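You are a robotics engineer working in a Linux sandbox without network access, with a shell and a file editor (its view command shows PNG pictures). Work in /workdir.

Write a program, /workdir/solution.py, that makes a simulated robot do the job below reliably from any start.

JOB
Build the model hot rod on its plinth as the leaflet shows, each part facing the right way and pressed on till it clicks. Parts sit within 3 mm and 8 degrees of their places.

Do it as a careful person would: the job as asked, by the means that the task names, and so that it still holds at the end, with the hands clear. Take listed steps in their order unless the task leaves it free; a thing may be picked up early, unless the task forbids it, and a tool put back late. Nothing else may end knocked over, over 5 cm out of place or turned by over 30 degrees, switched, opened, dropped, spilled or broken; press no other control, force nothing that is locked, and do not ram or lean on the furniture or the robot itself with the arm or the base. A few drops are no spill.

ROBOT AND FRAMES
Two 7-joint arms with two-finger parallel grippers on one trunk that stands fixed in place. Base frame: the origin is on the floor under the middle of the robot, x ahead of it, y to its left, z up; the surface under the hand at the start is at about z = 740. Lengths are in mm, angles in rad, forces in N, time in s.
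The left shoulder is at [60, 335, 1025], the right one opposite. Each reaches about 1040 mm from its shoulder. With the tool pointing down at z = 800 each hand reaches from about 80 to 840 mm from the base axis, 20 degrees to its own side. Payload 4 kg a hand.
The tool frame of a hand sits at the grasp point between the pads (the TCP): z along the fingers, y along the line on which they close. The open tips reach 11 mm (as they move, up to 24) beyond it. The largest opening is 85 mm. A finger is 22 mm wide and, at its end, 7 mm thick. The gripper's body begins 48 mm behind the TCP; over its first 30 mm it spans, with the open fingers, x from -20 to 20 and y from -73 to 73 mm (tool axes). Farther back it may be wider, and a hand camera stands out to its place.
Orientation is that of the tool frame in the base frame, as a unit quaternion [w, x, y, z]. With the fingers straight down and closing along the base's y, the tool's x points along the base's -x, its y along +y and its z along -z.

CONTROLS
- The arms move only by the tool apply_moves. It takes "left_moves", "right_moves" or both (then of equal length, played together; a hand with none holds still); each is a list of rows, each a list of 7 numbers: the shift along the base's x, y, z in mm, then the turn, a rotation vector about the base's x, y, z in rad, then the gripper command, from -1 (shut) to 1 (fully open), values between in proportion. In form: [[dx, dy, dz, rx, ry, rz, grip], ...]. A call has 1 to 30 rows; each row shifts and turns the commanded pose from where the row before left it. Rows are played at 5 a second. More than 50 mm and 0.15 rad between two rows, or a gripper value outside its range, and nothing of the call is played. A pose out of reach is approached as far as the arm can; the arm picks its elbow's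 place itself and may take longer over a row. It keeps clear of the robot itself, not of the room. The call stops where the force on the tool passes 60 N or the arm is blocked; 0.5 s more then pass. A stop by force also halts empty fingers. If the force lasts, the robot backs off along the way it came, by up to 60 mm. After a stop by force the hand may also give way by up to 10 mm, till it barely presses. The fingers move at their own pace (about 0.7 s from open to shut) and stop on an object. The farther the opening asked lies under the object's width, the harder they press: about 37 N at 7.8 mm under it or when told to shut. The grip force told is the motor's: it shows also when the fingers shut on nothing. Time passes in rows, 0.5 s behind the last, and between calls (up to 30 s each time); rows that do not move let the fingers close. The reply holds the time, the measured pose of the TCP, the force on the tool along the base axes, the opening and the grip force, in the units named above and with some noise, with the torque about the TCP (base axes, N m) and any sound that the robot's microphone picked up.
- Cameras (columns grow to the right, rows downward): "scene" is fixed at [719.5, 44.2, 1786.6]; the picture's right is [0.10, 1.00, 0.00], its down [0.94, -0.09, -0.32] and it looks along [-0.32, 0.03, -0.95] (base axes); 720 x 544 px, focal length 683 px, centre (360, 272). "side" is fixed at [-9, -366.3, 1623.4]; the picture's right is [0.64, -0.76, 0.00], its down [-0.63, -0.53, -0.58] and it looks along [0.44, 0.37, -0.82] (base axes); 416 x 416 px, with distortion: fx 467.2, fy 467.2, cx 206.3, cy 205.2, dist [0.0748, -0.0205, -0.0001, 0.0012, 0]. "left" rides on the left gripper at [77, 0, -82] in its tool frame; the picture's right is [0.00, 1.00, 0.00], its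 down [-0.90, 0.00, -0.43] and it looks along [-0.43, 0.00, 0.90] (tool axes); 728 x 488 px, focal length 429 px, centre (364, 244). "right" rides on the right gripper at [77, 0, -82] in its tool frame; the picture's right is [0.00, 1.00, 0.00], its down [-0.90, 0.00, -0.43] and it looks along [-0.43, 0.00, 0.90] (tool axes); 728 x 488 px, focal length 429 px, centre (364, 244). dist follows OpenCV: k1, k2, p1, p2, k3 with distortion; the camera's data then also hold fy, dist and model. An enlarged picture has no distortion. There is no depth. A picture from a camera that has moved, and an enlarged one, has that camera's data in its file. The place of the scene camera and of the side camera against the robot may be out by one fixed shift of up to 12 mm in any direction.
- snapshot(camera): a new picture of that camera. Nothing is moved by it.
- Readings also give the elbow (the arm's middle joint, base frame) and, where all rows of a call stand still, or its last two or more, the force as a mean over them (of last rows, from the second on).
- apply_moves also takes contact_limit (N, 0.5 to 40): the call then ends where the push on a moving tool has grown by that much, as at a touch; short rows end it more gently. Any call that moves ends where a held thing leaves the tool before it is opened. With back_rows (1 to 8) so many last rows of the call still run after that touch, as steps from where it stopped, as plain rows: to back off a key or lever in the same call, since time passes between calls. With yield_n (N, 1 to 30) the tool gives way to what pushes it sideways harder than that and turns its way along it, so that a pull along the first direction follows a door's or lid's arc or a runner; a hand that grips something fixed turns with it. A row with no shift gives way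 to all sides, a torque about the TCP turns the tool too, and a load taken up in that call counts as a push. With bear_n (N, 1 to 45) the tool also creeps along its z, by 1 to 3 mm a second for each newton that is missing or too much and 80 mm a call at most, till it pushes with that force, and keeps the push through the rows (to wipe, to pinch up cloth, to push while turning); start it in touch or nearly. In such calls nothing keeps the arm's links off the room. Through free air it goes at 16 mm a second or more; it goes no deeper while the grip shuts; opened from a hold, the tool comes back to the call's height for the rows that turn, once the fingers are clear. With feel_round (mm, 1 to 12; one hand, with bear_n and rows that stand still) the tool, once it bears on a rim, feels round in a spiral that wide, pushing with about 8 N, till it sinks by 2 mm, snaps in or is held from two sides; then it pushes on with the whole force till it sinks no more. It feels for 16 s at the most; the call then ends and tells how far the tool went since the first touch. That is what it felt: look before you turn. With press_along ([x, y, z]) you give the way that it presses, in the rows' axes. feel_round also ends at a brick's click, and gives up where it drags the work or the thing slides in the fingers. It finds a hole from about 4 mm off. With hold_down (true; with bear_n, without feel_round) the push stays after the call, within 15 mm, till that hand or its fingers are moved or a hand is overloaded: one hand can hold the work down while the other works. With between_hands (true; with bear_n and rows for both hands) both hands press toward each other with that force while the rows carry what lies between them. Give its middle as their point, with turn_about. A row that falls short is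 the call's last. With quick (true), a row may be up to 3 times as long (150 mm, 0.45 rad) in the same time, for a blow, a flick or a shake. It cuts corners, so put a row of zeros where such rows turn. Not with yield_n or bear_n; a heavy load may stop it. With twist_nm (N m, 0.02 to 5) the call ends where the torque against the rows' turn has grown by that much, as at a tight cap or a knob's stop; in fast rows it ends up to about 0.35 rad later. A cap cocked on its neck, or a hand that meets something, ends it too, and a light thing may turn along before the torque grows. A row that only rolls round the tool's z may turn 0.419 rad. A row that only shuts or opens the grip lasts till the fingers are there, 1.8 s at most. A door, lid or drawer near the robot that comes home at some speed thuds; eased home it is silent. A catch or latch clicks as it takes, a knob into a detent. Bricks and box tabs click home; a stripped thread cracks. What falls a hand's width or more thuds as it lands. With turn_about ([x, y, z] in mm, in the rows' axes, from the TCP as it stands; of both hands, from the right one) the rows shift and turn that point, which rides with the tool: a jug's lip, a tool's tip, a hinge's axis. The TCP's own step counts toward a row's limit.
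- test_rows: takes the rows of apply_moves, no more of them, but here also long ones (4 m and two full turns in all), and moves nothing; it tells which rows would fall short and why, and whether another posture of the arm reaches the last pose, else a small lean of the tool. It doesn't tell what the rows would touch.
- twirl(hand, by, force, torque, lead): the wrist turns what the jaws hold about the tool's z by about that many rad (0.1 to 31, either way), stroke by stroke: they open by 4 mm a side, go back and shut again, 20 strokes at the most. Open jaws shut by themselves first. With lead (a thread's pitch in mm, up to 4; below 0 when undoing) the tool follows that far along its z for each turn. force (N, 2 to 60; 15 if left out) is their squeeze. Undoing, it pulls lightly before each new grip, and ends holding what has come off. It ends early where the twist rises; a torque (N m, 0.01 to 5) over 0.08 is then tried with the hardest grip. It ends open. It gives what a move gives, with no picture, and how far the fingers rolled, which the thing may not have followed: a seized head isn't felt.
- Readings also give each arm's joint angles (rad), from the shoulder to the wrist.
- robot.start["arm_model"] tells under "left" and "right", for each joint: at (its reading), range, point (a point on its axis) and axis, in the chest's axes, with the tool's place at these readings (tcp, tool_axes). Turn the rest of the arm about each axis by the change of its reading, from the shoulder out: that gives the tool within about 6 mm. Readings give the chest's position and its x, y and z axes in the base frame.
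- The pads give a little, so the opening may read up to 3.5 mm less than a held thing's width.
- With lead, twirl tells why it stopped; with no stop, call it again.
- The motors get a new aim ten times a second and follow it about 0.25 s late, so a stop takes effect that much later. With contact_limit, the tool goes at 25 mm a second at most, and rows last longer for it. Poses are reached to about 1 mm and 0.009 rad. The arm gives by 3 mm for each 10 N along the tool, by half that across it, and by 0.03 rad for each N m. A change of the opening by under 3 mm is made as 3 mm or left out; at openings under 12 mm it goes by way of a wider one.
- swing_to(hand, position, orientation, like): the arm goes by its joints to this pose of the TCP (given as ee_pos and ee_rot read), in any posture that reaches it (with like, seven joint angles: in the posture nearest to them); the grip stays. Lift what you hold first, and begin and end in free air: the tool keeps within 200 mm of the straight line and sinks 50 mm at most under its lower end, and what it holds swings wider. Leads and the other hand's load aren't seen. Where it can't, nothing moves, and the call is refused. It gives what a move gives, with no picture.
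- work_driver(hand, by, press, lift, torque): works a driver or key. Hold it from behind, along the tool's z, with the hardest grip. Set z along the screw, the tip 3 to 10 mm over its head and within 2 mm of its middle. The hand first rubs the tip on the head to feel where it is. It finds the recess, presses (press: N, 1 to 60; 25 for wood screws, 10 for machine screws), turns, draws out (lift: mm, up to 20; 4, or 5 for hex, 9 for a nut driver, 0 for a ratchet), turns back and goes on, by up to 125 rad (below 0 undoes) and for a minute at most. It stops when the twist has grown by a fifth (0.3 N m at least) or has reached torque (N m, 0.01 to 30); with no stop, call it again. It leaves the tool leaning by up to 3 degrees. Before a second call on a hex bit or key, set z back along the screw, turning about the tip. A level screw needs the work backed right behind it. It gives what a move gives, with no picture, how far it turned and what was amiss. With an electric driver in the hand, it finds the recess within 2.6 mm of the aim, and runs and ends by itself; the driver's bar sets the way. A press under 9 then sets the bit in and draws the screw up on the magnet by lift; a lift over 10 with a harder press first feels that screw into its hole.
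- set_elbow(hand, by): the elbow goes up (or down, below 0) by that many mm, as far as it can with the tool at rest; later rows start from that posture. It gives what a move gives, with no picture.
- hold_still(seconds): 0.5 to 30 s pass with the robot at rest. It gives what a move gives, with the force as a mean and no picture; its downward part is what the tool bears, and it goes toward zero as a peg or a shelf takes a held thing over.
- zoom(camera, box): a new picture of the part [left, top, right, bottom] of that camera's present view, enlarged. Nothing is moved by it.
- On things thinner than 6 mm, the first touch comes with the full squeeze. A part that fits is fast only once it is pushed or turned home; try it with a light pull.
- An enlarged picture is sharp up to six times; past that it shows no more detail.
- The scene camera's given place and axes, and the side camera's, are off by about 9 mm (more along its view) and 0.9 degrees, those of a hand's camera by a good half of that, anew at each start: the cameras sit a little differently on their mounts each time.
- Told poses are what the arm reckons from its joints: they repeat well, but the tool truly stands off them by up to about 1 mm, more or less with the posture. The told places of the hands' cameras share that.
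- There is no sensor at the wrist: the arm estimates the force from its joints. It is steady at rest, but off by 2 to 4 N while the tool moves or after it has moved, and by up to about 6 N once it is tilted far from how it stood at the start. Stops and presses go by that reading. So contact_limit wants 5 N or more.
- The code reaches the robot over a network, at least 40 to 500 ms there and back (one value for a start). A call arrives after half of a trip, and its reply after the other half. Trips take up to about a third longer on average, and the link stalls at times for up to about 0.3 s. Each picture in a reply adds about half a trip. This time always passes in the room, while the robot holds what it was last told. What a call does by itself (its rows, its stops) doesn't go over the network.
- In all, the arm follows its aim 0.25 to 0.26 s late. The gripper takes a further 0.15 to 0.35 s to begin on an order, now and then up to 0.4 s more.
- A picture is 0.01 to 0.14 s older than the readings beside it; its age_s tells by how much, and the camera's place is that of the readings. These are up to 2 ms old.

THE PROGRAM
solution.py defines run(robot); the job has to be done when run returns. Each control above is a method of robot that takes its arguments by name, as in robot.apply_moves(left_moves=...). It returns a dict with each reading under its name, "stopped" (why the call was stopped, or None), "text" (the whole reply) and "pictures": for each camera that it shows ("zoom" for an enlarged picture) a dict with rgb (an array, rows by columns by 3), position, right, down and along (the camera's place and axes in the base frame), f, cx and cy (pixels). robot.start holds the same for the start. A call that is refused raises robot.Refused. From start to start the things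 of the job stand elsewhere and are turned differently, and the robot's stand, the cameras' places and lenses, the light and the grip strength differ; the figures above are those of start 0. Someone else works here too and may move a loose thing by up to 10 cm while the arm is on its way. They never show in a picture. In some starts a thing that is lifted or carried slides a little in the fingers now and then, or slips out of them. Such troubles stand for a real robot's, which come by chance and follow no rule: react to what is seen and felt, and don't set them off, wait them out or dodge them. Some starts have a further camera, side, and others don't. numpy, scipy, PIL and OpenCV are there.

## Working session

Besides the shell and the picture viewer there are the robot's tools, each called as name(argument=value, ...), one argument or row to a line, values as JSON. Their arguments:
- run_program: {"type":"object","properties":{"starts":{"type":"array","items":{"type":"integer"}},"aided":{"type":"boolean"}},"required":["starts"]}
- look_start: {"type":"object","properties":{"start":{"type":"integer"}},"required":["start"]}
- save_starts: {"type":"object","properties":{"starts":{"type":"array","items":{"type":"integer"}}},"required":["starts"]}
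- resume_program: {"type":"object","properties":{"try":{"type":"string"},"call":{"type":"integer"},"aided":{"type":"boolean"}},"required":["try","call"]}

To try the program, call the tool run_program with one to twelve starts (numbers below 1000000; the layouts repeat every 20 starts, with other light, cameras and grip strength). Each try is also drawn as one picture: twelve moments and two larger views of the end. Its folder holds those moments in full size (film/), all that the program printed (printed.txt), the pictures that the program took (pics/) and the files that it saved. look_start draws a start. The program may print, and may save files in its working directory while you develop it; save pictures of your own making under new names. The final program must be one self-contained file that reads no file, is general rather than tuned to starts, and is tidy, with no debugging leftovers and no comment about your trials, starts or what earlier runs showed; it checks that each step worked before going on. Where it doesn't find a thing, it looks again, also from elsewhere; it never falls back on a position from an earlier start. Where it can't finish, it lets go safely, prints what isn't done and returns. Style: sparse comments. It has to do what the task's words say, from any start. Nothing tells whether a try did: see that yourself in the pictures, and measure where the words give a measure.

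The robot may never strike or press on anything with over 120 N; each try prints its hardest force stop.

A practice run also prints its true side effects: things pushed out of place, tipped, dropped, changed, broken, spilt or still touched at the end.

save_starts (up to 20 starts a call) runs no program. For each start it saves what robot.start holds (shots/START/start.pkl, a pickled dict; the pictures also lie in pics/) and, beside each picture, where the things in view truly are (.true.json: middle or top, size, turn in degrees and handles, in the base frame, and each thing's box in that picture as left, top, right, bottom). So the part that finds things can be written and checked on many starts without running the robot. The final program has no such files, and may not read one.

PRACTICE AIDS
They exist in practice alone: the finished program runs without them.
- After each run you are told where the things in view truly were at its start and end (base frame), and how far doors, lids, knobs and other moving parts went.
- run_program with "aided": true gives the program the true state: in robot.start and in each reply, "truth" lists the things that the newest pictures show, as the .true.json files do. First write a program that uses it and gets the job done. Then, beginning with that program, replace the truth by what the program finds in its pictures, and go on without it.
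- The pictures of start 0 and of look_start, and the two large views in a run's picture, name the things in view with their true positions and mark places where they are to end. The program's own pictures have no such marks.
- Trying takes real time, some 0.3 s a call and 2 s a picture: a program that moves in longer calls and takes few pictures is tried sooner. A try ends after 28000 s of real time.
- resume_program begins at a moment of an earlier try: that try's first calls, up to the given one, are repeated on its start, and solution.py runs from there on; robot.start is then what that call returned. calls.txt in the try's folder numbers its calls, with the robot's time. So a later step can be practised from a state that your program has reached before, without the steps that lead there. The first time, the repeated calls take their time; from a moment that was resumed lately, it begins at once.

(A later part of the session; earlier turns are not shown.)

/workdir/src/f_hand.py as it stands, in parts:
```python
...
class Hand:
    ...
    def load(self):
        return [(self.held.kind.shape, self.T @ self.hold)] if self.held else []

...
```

```bash
cd /workdir && cat > dev/ends.py <<'EOF'
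import cv2,numpy as np,sys,glob,re,os
tiles=[]
for r in sys.argv[2:]:
  for d in sorted(glob.glob(f'/workdir/runs/{r}*')):
    f=sorted(glob.glob(d+'/film/*'))[-1]; im=cv2.imread(f)
    a=cv2.resize(im[80:300,230:410],(270,330),interpolation=cv2.INTER_CUBIC)
    P=sorted([p for p in glob.glob(d+'/pics/*.png') if 'zoom' not in p],key=lambda p:int(os.path.basename(p).split('_')[0]))
    b=cv2.resize(cv2.imread(P[-1]),(492,330),interpolation=cv2.INTER_AREA)
    t=np.hstack([a,b]); cv2.putText(t,os.path.basename(d),(4,16),0,0.6,(255,0,255),2); tiles.append(t)
tiles+=[np.zeros_like(tiles[0])]*(len(tiles)%2)
cv2.imwrite(sys.argv[1],np.vstack([np.hstack(tiles[i:i+2]) for i in range(0,len(tiles),2)]))
EOF
python3 dev/ends.py /tmp/ends.png 047_start42; python3 dev/final.py && cp final.py solution.py && python3 -m py_compile solution.py && wc -l solution.py
```

```text
2646 lines; longest 122 False 0
2645 solution.py
```

View /tmp/ends.png

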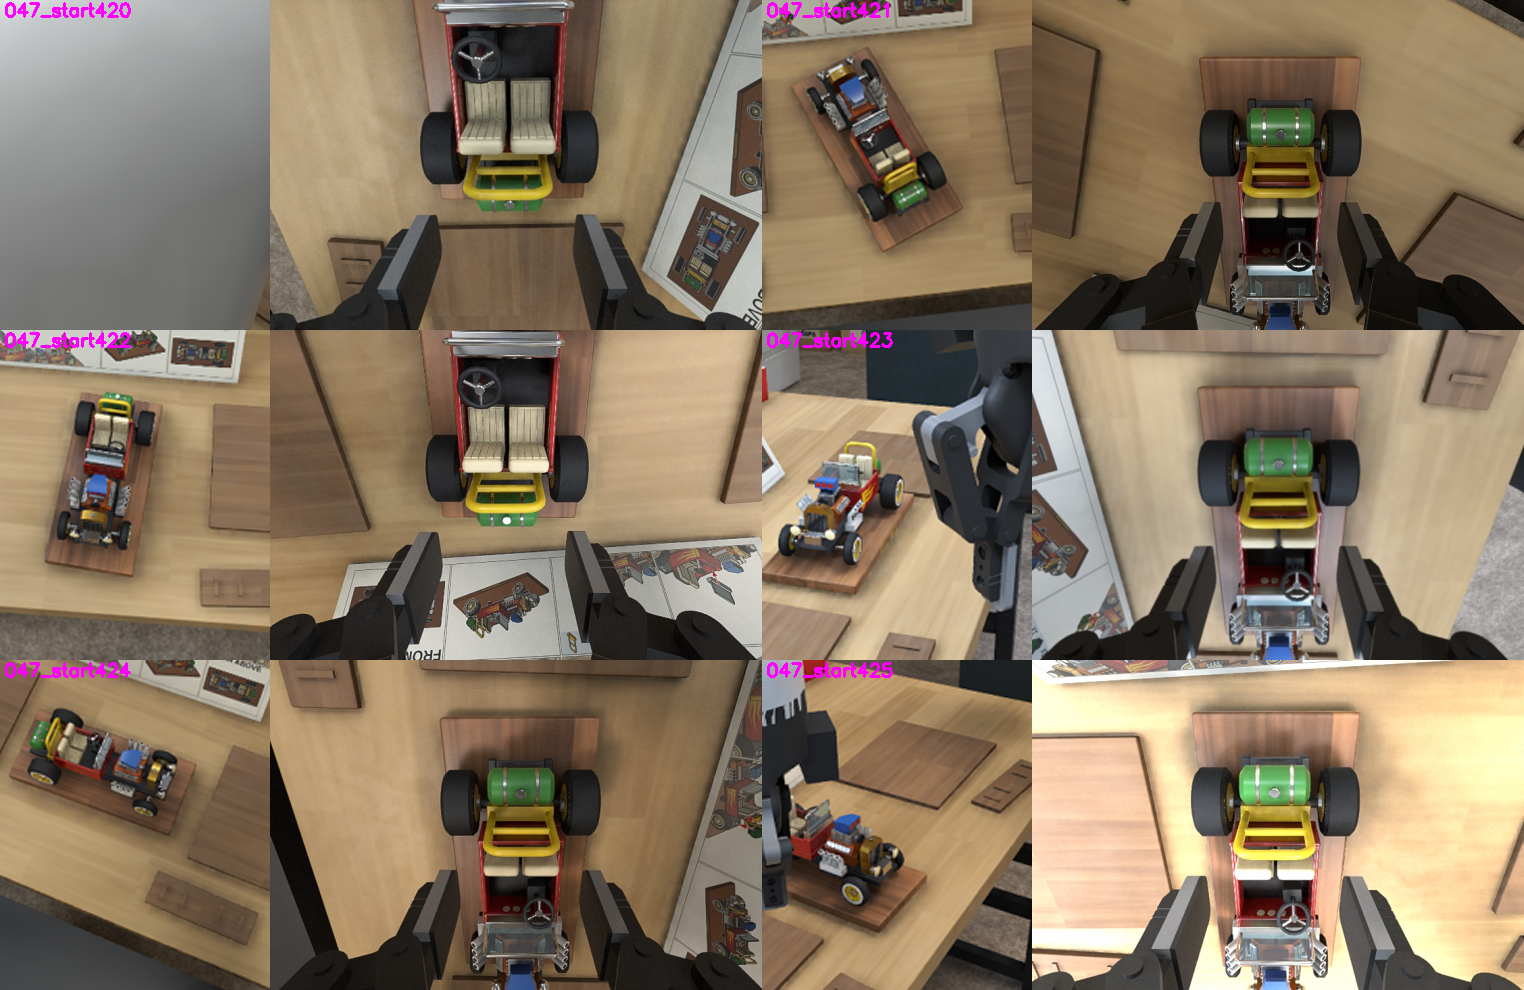

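run_program(
  starts=[426,427,429,430,432,433,434],
)

```text
start 426: the program ran to its end; ended at 2790 s after 1546 calls; force stops 0; side effects: none; picture: runs/049_start426/film.png
truly, at the start (base frame, mm): chassis plinth middle [364.0, 14.0, 767.0], turned -42.0 degrees; narrow wheel middle [246.0, 312.0, 768.0], turned -74.0 degrees; narrow wheel middle [272.0, 225.0, 768.0], turned -74.0 degrees; wide wheel middle [266.0, -248.0, 773.0], turned -83.0 degrees; wide wheel middle [277.0, -337.0, 773.0], turned -83.0 degrees; engine block middle [367.0, 240.0, 766.0], turned -92.0 degrees; ribbed blower middle [375.0, 303.0, 758.0], turned -130.0 degrees; air scoop middle [341.0, 435.0, 757.0], turned 12.0 degrees; radiator middle [441.0, 204.0, 754.0], turned -96.0 degrees; headlamp bar middle [506.0, 232.0, 754.0], turned -158.0 degrees; exhaust stack middle [489.0, 379.0, 755.0], turned -180.0 degrees; exhaust stack middle [306.0, 263.0, 747.0], turned -64.0 degrees; car body middle [380.0, -205.0, 766.0], turned -90.0 degrees; bucket seat middle [486.0, -371.0, 759.0], turned -106.0 degrees; bucket seat middle [428.0, -347.0, 759.0], turned -78.0 degrees; steering column middle [355.0, -342.0, 758.0], turned -169.0 degrees
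truly, at the end (base frame, mm): chassis plinth middle [318.0, 17.0, 767.0], turned -42.0 degrees; narrow wheel middle [224.0, 46.0, 777.0], turned -42.0 degrees; narrow wheel middle [281.0, 108.0, 777.0], turned -42.0 degrees; wide wheel middle [344.0, -66.0, 782.0], turned -42.0 degrees; wide wheel middle [404.0, -1.0, 782.0], turned -42.0 degrees; engine block middle [285.0, 48.0, 806.0], turned -42.0 degrees; ribbed blower middle [279.0, 53.0, 828.0], turned -42.0 degrees; air scoop middle [281.0, 50.0, 842.0], turned -42.0 degrees; radiator middle [253.0, 76.0, 811.0], turned -42.0 degrees; headlamp bar middle [241.0, 87.0, 800.0], turned -42.0 degrees; exhaust stack middle [260.0, 25.0, 805.0], turned 138.0 degrees; exhaust stack middle [305.0, 75.0, 805.0], turned -42.0 degrees; car body middle [337.0, 0.0, 807.0], turned -42.0 degrees; bucket seat middle [340.0, -20.0, 819.0], turned -42.0 degrees; bucket seat middle [357.0, -1.0, 819.0], turned -42.0 degrees; steering column middle [319.0, -1.0, 819.0], turned -42.0 degrees
Trying the narrow wheel again, because the car has been moved.
Trying the seat again, because the right arm was stopped: stopped (right hand): the held thing left the tool; the commanded pose is now the measured one.
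Trying the seat again, because the seat is not where it was.
Trying the tank again, because the tank does not go onto its peg.
The hot rod is built.

start 427: the program ran to its end; ended at 2451 s after 1337 calls; force stops 0; side effects: none; picture: runs/049_start427/film.png
truly, at the start (base frame, mm): chassis plinth middle [569.0, -77.0, 767.0], turned -180.0 degrees; narrow wheel middle [448.0, 235.0, 768.0], turned -90.0 degrees; narrow wheel middle [448.0, 145.0, 768.0], turned -90.0 degrees; wide wheel middle [449.0, -212.0, 773.0], turned -84.0 degrees; wide wheel middle [458.0, -301.0, 773.0], turned -84.0 degrees; engine block middle [531.0, 220.0, 766.0], turned 87.0 degrees; ribbed blower middle [667.0, 211.0, 758.0], turned -123.0 degrees; air scoop middle [512.0, 360.0, 752.0], turned -8.0 degrees; radiator middle [537.0, 292.0, 754.0], turned -177.0 degrees; headlamp bar middle [737.0, 157.0, 746.0], turned 0.0 degrees; exhaust stack middle [622.0, 315.0, 765.0], turned 90.0 degrees; exhaust stack middle [667.0, 323.0, 755.0], turned -173.0 degrees; car body middle [554.0, -230.0, 766.0], turned -10.0 degrees; bucket seat middle [532.0, -378.0, 759.0], turned -2.0 degrees; bucket seat middle [518.0, -430.0, 757.0], turned 96.0 degrees; steering column middle [571.0, -434.0, 758.0], turned 79.0 degrees
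truly, at the end (base frame, mm): chassis plinth middle [568.0, -78.0, 767.0], turned -179.0 degrees; narrow wheel middle [655.0, -34.0, 777.0], turned -179.0 degrees; narrow wheel middle [657.0, -118.0, 777.0], turned -179.0 degrees; wide wheel middle [491.0, -35.0, 782.0], turned -179.0 degrees; wide wheel middle [493.0, -124.0, 782.0], turned -179.0 degrees; engine block middle [613.0, -77.0, 806.0], turned -179.0 degrees; ribbed blower middle [621.0, -77.0, 828.0], turned -179.0 degrees; air scoop middle [617.0, -77.0, 842.0], turned -179.0 degrees; radiator middle [655.0, -76.0, 811.0], turned -178.0 degrees; headlamp bar middle [672.0, -76.0, 800.0], turned -179.0 degrees; exhaust stack middle [617.0, -110.0, 805.0], turned -179.0 degrees; exhaust stack middle [616.0, -43.0, 805.0], turned 1.0 degrees; car body middle [542.0, -78.0, 807.0], turned -179.0 degrees; bucket seat middle [526.0, -66.0, 819.0], turned -179.0 degrees; bucket seat middle [527.0, -91.0, 819.0], turned -178.0 degrees; steering column middle [554.0, -66.0, 819.0], turned -179.0 degrees
Trying the headlamp bar again, because the headlamp bar is not in the grip.
Trying the headlamp bar again, because the headlamp bar is not where it was.
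The hot rod is built.

start 429: the program ran to its end; ended at 2174 s after 1281 calls; force stops 0; side effects: none; picture: runs/049_start429/film.png
truly, at the start (base frame, mm): chassis plinth middle [427.0, 29.0, 767.0], turned 173.0 degrees; narrow wheel middle [292.0, 332.0, 768.0], turned -94.0 degrees; narrow wheel middle [286.0, 242.0, 768.0], turned -94.0 degrees; wide wheel middle [288.0, -181.0, 773.0], turned -89.0 degrees; wide wheel middle [289.0, -271.0, 773.0], turned -89.0 degrees; engine block middle [379.0, 254.0, 766.0], turned -36.0 degrees; ribbed blower middle [520.0, 333.0, 758.0], turned 11.0 degrees; air scoop middle [535.0, 505.0, 751.0], turned 139.0 degrees; radiator middle [458.0, 324.0, 754.0], turned -32.0 degrees; headlamp bar middle [551.0, 248.0, 754.0], turned 26.0 degrees; exhaust stack middle [494.0, 425.0, 755.0], turned 66.0 degrees; exhaust stack middle [543.0, 415.0, 765.0], turned -90.0 degrees; car body middle [430.0, -155.0, 766.0], turned -90.0 degrees; bucket seat middle [515.0, -260.0, 759.0], turned -143.0 degrees; bucket seat middle [415.0, -278.0, 759.0], turned -169.0 degrees; steering column middle [542.0, -321.0, 758.0], turned -20.0 degrees
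truly, at the end (base frame, mm): chassis plinth middle [428.0, 30.0, 767.0], turned 173.0 degrees; narrow wheel middle [521.0, 61.0, 777.0], turned 173.0 degrees; narrow wheel middle [511.0, -23.0, 777.0], turned 173.0 degrees; wide wheel middle [358.0, 83.0, 782.0], turned 173.0 degrees; wide wheel middle [348.0, -4.0, 782.0], turned 173.0 degrees; engine block middle [473.0, 24.0, 806.0], turned 173.0 degrees; ribbed blower middle [481.0, 23.0, 828.0], turned 173.0 degrees; air scoop middle [477.0, 24.0, 842.0], turned 172.0 degrees; radiator middle [515.0, 19.0, 811.0], turned 173.0 degrees; headlamp bar middle [532.0, 17.0, 800.0], turned 173.0 degrees; exhaust stack middle [480.0, 57.0, 805.0], turned -7.0 degrees; exhaust stack middle [472.0, -9.0, 805.0], turned 173.0 degrees; car body middle [403.0, 33.0, 807.0], turned 173.0 degrees; bucket seat middle [385.0, 23.0, 819.0], turned 173.0 degrees; bucket seat middle [388.0, 48.0, 819.0], turned 173.0 degrees; steering column middle [416.0, 44.0, 819.0], turned 173.0 degrees
Trying the steering column again, because the right hand did not get through: stopped in row 3 (right hand): the force on the tool changed by as much as was asked; the commanded pose now lies on the row's line, as far along as the tool got.
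The hot rod is built.

start 430: the program ran to its end; ended at 2670 s after 1341 calls; force stops 0; side effects: none; picture: runs/049_start430/film.png
truly, at the start (base frame, mm): chassis plinth middle [449.0, 15.0, 767.0], turned 15.0 degrees; narrow wheel middle [301.0, 325.0, 768.0], turned -92.0 degrees; narrow wheel middle [297.0, 235.0, 768.0], turned -92.0 degrees; wide wheel middle [311.0, -208.0, 773.0], turned -90.0 degrees; wide wheel middle [311.0, -298.0, 773.0], turned -90.0 degrees; engine block middle [389.0, 183.0, 766.0], turned 149.0 degrees; ribbed blower middle [534.0, 158.0, 758.0], turned 16.0 degrees; air scoop middle [610.0, 355.0, 747.0], turned 76.0 degrees; radiator middle [565.0, 216.0, 754.0], turned 66.0 degrees; headlamp bar middle [440.0, 272.0, 754.0], turned 75.0 degrees; exhaust stack middle [444.0, 318.0, 755.0], turned -9.0 degrees; exhaust stack middle [350.0, 335.0, 747.0], turned -16.0 degrees; car body middle [414.0, -207.0, 766.0], turned 8.0 degrees; bucket seat middle [395.0, -363.0, 759.0], turned 98.0 degrees; bucket seat middle [518.0, -404.0, 759.0], turned -158.0 degrees; steering column middle [401.0, -447.0, 748.0], turned 174.0 degrees
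truly, at the end (base frame, mm): chassis plinth middle [450.0, 15.0, 767.0], turned 14.0 degrees; narrow wheel middle [375.0, -47.0, 777.0], turned 14.0 degrees; narrow wheel middle [354.0, 34.0, 777.0], turned 14.0 degrees; wide wheel middle [534.0, -8.0, 782.0], turned 14.0 degrees; wide wheel middle [512.0, 77.0, 782.0], turned 14.0 degrees; engine block middle [406.0, 4.0, 806.0], turned 14.0 degrees; ribbed blower middle [399.0, 2.0, 828.0], turned 14.0 degrees; air scoop middle [402.0, 3.0, 842.0], turned 14.0 degrees; radiator middle [365.0, -6.0, 811.0], turned 14.0 degrees; headlamp bar middle [349.0, -10.0, 800.0], turned 15.0 degrees; exhaust stack middle [412.0, -29.0, 805.0], turned -166.0 degrees; exhaust stack middle [395.0, 36.0, 805.0], turned 14.0 degrees; car body middle [475.0, 22.0, 807.0], turned 15.0 degrees; bucket seat middle [487.0, 38.0, 819.0], turned 15.0 degrees; bucket seat middle [494.0, 14.0, 819.0], turned 15.0 degrees; steering column middle [466.0, 7.0, 819.0], turned 13.0 degrees
The hot rod is built.

start 432: the program ran to its end; ended at 2432 s after 1402 calls; force stops 0; side effects: none; picture: runs/049_start432/film.png
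truly, at the start (base frame, mm): chassis plinth middle [495.0, 28.0, 767.0], turned -30.0 degrees; narrow wheel middle [343.0, 305.0, 768.0], turned -90.0 degrees; narrow wheel middle [343.0, 215.0, 768.0], turned -90.0 degrees; wide wheel middle [338.0, -167.0, 773.0], turned -92.0 degrees; wide wheel middle [336.0, -257.0, 773.0], turned -92.0 degrees; engine block middle [441.0, 288.0, 766.0], turned 163.0 degrees; ribbed blower middle [526.0, 323.0, 758.0], turned 161.0 degrees; air scoop middle [510.0, 443.0, 752.0], turned -53.0 degrees; radiator middle [556.0, 187.0, 754.0], turned -101.0 degrees; headlamp bar middle [527.0, 264.0, 754.0], turned 137.0 degrees; exhaust stack middle [544.0, 384.0, 755.0], turned -172.0 degrees; exhaust stack middle [595.0, 384.0, 755.0], turned 77.0 degrees; car body middle [443.0, -209.0, 766.0], turned -67.0 degrees; bucket seat middle [438.0, -366.0, 759.0], turned 38.0 degrees; bucket seat middle [563.0, -339.0, 759.0], turned -177.0 degrees; steering column middle [491.0, -431.0, 750.0], turned 121.0 degrees
truly, at the end (base frame, mm): chassis plinth middle [496.0, 28.0, 767.0], turned -30.0 degrees; narrow wheel middle [399.0, 36.0, 777.0], turned -30.0 degrees; narrow wheel middle [442.0, 109.0, 777.0], turned -30.0 degrees; wide wheel middle [540.0, -48.0, 782.0], turned -30.0 degrees; wide wheel middle [584.0, 28.0, 782.0], turned -30.0 degrees; engine block middle [458.0, 51.0, 806.0], turned -30.0 degrees; ribbed blower middle [451.0, 55.0, 828.0], turned -31.0 degrees; air scoop middle [454.0, 53.0, 842.0], turned -30.0 degrees; radiator middle [421.0, 72.0, 811.0], turned -30.0 degrees; headlamp bar middle [407.0, 81.0, 800.0], turned -30.0 degrees; exhaust stack middle [472.0, 82.0, 805.0], turned -30.0 degrees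; exhaust stack middle [438.0, 23.0, 805.0], turned 150.0 degrees; car body middle [519.0, 15.0, 807.0], turned -30.0 degrees; bucket seat middle [539.0, 18.0, 819.0], turned -30.0 degrees; bucket seat middle [526.0, -4.0, 819.0], turned -31.0 degrees; steering column middle [502.0, 11.0, 819.0], turned -29.0 degrees
Trying the exhaust again, because the left arm was stopped: stopped (left hand): the held thing left the tool; the commanded pose is now the measured one.
Trying the windscreen again, because the right hand did not get through: stopped in row 1 (right hand): the force on the tool changed by as much as was asked; the commanded pose now lies on the row's line, as far along as the tool got.
Trying the windscreen again, because the windscreen is not where it was.
The hot rod is built.

start 433: the program ran to its end; ended at 2261 s after 1334 calls; force stops 0; side effects: none; picture: runs/049_start433/film.png
truly, at the start (base frame, mm): chassis plinth middle [435.0, 79.0, 767.0], turned 169.0 degrees; narrow wheel middle [299.0, 366.0, 768.0], turned -84.0 degrees; narrow wheel middle [308.0, 276.0, 768.0], turned -84.0 degrees; wide wheel middle [289.0, -130.0, 773.0], turned -92.0 degrees; wide wheel middle [286.0, -220.0, 773.0], turned -92.0 degrees; engine block middle [566.0, 359.0, 766.0], turned 166.0 degrees; ribbed blower middle [358.0, 332.0, 750.0], turned 96.0 degrees; air scoop middle [411.0, 468.0, 757.0], turned 13.0 degrees; radiator middle [446.0, 376.0, 754.0], turned 93.0 degrees; headlamp bar middle [493.0, 352.0, 754.0], turned 24.0 degrees; exhaust stack middle [355.0, 408.0, 749.0], turned -154.0 degrees; exhaust stack middle [543.0, 415.0, 765.0], turned -90.0 degrees; car body middle [429.0, -142.0, 766.0], turned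 -90.0 degrees; bucket seat middle [457.0, -266.0, 759.0], turned -81.0 degrees; bucket seat middle [414.0, -336.0, 759.0], turned 72.0 degrees; steering column middle [529.0, -307.0, 758.0], turned -117.0 degrees
truly, at the end (base frame, mm): chassis plinth middle [436.0, 79.0, 767.0], turned 169.0 degrees; narrow wheel middle [514.0, 20.0, 777.0], turned 169.0 degrees; narrow wheel middle [531.0, 103.0, 777.0], turned -11.0 degrees; wide wheel middle [370.0, 137.0, 782.0], turned 169.0 degrees; wide wheel middle [353.0, 51.0, 782.0], turned 169.0 degrees; engine block middle [480.0, 70.0, 806.0], turned 168.0 degrees; ribbed blower middle [488.0, 68.0, 828.0], turned 168.0 degrees; air scoop middle [484.0, 69.0, 842.0], turned 169.0 degrees; radiator middle [521.0, 62.0, 811.0], turned 169.0 degrees; headlamp bar middle [538.0, 58.0, 800.0], turned 168.0 degrees; exhaust stack middle [490.0, 102.0, 805.0], turned -11.0 degrees; exhaust stack middle [476.0, 36.0, 805.0], turned 169.0 degrees; car body middle [410.0, 84.0, 807.0], turned 169.0 degrees; bucket seat middle [397.0, 100.0, 819.0], turned 168.0 degrees; bucket seat middle [392.0, 75.0, 819.0], turned 169.0 degrees; steering column middle [425.0, 94.0, 819.0], turned 168.0 degrees
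Trying the narrow wheel again, because the right hand did not get through: stopped in row 2 (right hand): the held thing left the tool; the commanded pose is now the measured one.
The hot rod is built.

start 434: the program ran to its end; ended at 1956 s after 1163 calls; force stops 0; side effects: none; picture: runs/049_start434/film.png
truly, at the start (base frame, mm): chassis plinth middle [425.0, 12.0, 767.0], turned -64.0 degrees; narrow wheel middle [299.0, 374.0, 768.0], turned -90.0 degrees; narrow wheel middle [300.0, 284.0, 768.0], turned -90.0 degrees; wide wheel middle [316.0, -214.0, 773.0], turned -88.0 degrees; wide wheel middle [320.0, -304.0, 773.0], turned -88.0 degrees; engine block middle [437.0, 214.0, 766.0], turned 172.0 degrees; ribbed blower middle [366.0, 347.0, 758.0], turned -30.0 degrees; air scoop middle [413.0, 411.0, 757.0], turned 95.0 degrees; radiator middle [476.0, 300.0, 754.0], turned 102.0 degrees; headlamp bar middle [568.0, 255.0, 750.0], turned -3.0 degrees; exhaust stack middle [485.0, 390.0, 755.0], turned -125.0 degrees; exhaust stack middle [533.0, 369.0, 765.0], turned -93.0 degrees; car body middle [430.0, -205.0, 766.0], turned -90.0 degrees; bucket seat middle [600.0, -391.0, 755.0], turned 97.0 degrees; bucket seat middle [446.0, -392.0, 759.0], turned 1.0 degrees; steering column middle [517.0, -356.0, 758.0], turned 45.0 degrees
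truly, at the end (base frame, mm): chassis plinth middle [426.0, 13.0, 767.0], turned -64.0 degrees; narrow wheel middle [349.0, 73.0, 777.0], turned -64.0 degrees; narrow wheel middle [425.0, 110.0, 777.0], turned -64.0 degrees; wide wheel middle [420.0, -75.0, 782.0], turned -64.0 degrees; wide wheel middle [499.0, -36.0, 782.0], turned -64.0 degrees; engine block middle [406.0, 53.0, 806.0], turned -64.0 degrees; ribbed blower middle [403.0, 60.0, 828.0], turned -64.0 degrees; air scoop middle [404.0, 56.0, 842.0], turned -63.0 degrees; radiator middle [387.0, 90.0, 811.0], turned -64.0 degrees; headlamp bar middle [380.0, 106.0, 800.0], turned -64.0 degrees; exhaust stack middle [374.0, 41.0, 805.0], turned 116.0 degrees; exhaust stack middle [435.0, 70.0, 805.0], turned -63.0 degrees; car body middle [438.0, -11.0, 807.0], turned -64.0 degrees; bucket seat middle [433.0, -31.0, 819.0], turned -63.0 degrees; bucket seat middle [456.0, -19.0, 819.0], turned -64.0 degrees; steering column middle [421.0, -5.0, 819.0], turned -64.0 degrees
The hot rod is built.
```

```bash
cd /workdir && python3 dev/ends.py /tmp/ends.png 049_start; cp -r src src_049
```

```text
(no output)
```

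View /tmp/ends.png

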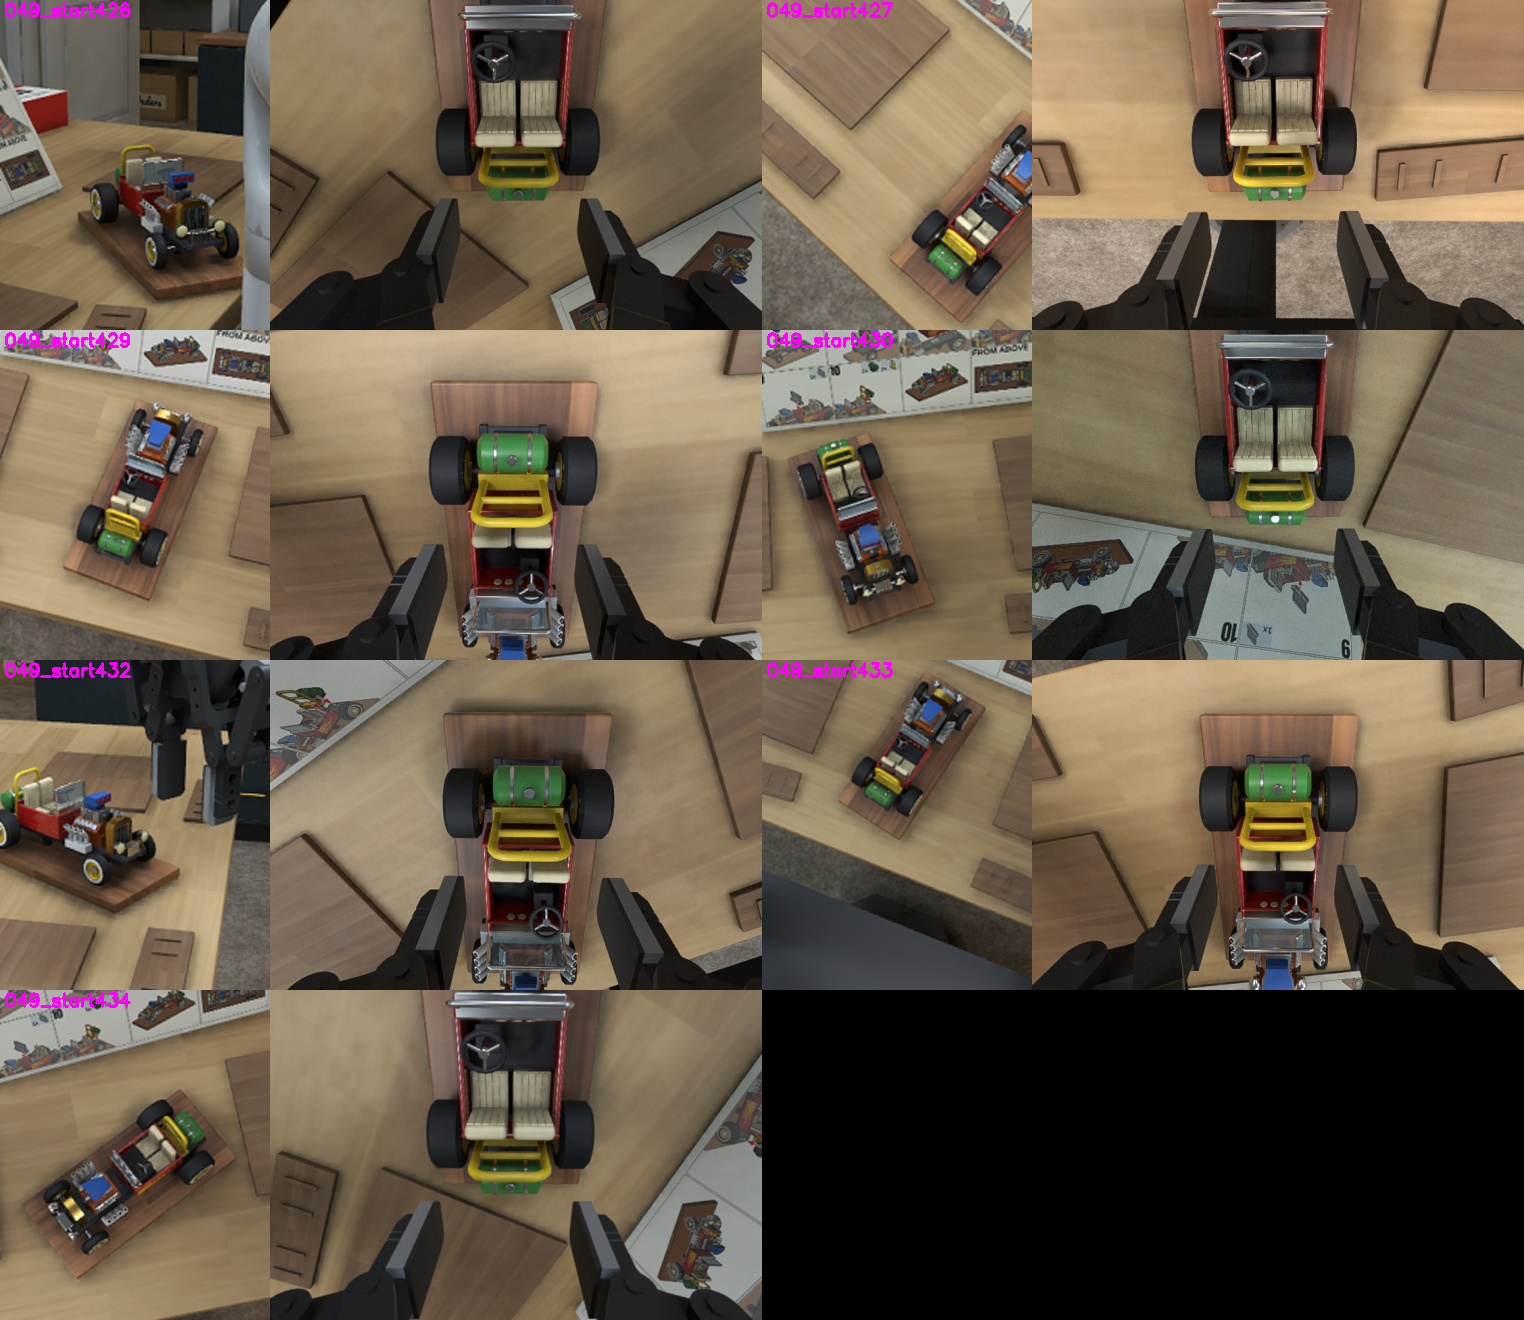

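View /workdir/runs/049_start433/film.png

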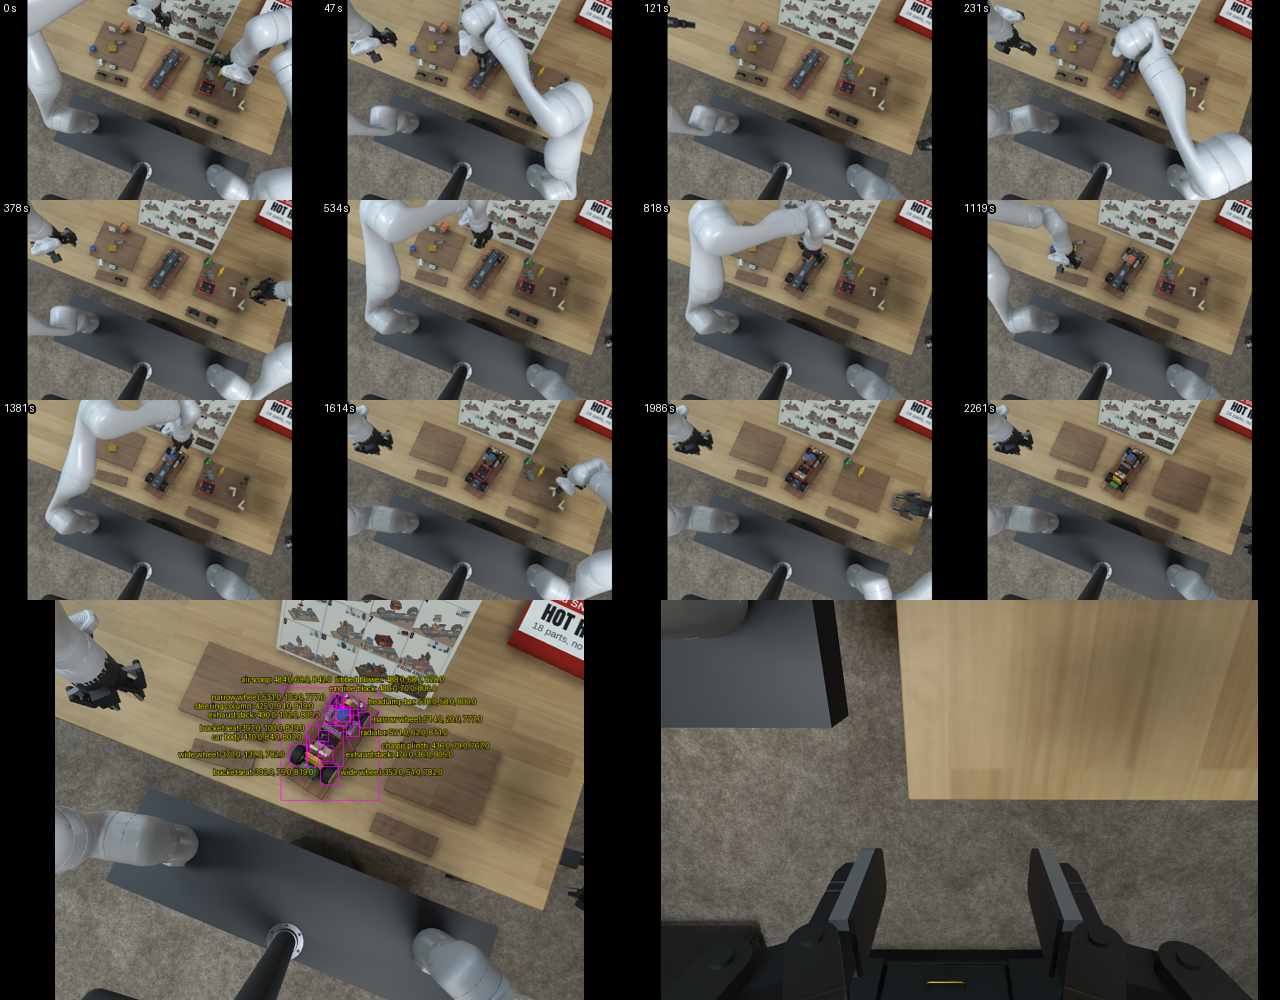

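```bash
cd /workdir && cat > /tmp/w.py <<'EOF'
import json,glob,numpy as np,cv2,os
d='/workdir/runs/049_start433/pics/'
a=np.radians(169); R=np.array([[np.cos(a),-np.sin(a),0],[np.sin(a),np.cos(a),0],[0,0,1]])
W={'FL(-11)':(np.array([531,103,777.]),-R[:,1]),'FR':(np.array([514,20,777.]),R[:,1])}
tiles=[]
for name,(p,out) in W.items():
    best=[]
    for j in glob.glob(d+'*.json'):
        n=int(os.path.basename(j).split('_')[0])
        if n<500: continue
        c=json.load(open(j)); 
        if 'position' not in c: c=c.get('camera',c)
        e=np.array(c['position']); v=p-e; z=v@c['along']
        if z<30: continue
        u=c['f']*(v@c['right'])/z+c['cx']; w=c['f']*(v@c['down'])/z+c['cy']; r=c['f']*35/z
        if r<u<728-r and r<w<488-r: best.append((-(v@out)/np.linalg.norm(v),j,u,w,r))
    for s,j,u,w,r in sorted(best)[::-1][:3]:
        im=cv2.imread(j[:-5]+'.png'); t=cv2.resize(im[int(w-r):int(w+r),int(u-r):int(u+r)],(260,260),interpolation=cv2.INTER_CUBIC)
        cv2.putText(t,name+' %.2f'%s,(4,16),0,0.5,(255,0,255),1); tiles.append(t)
cv2.imwrite('/tmp/w.png',np.hstack(tiles))
EOF
python3 /tmp/w.py
```

```text
(no output)
```

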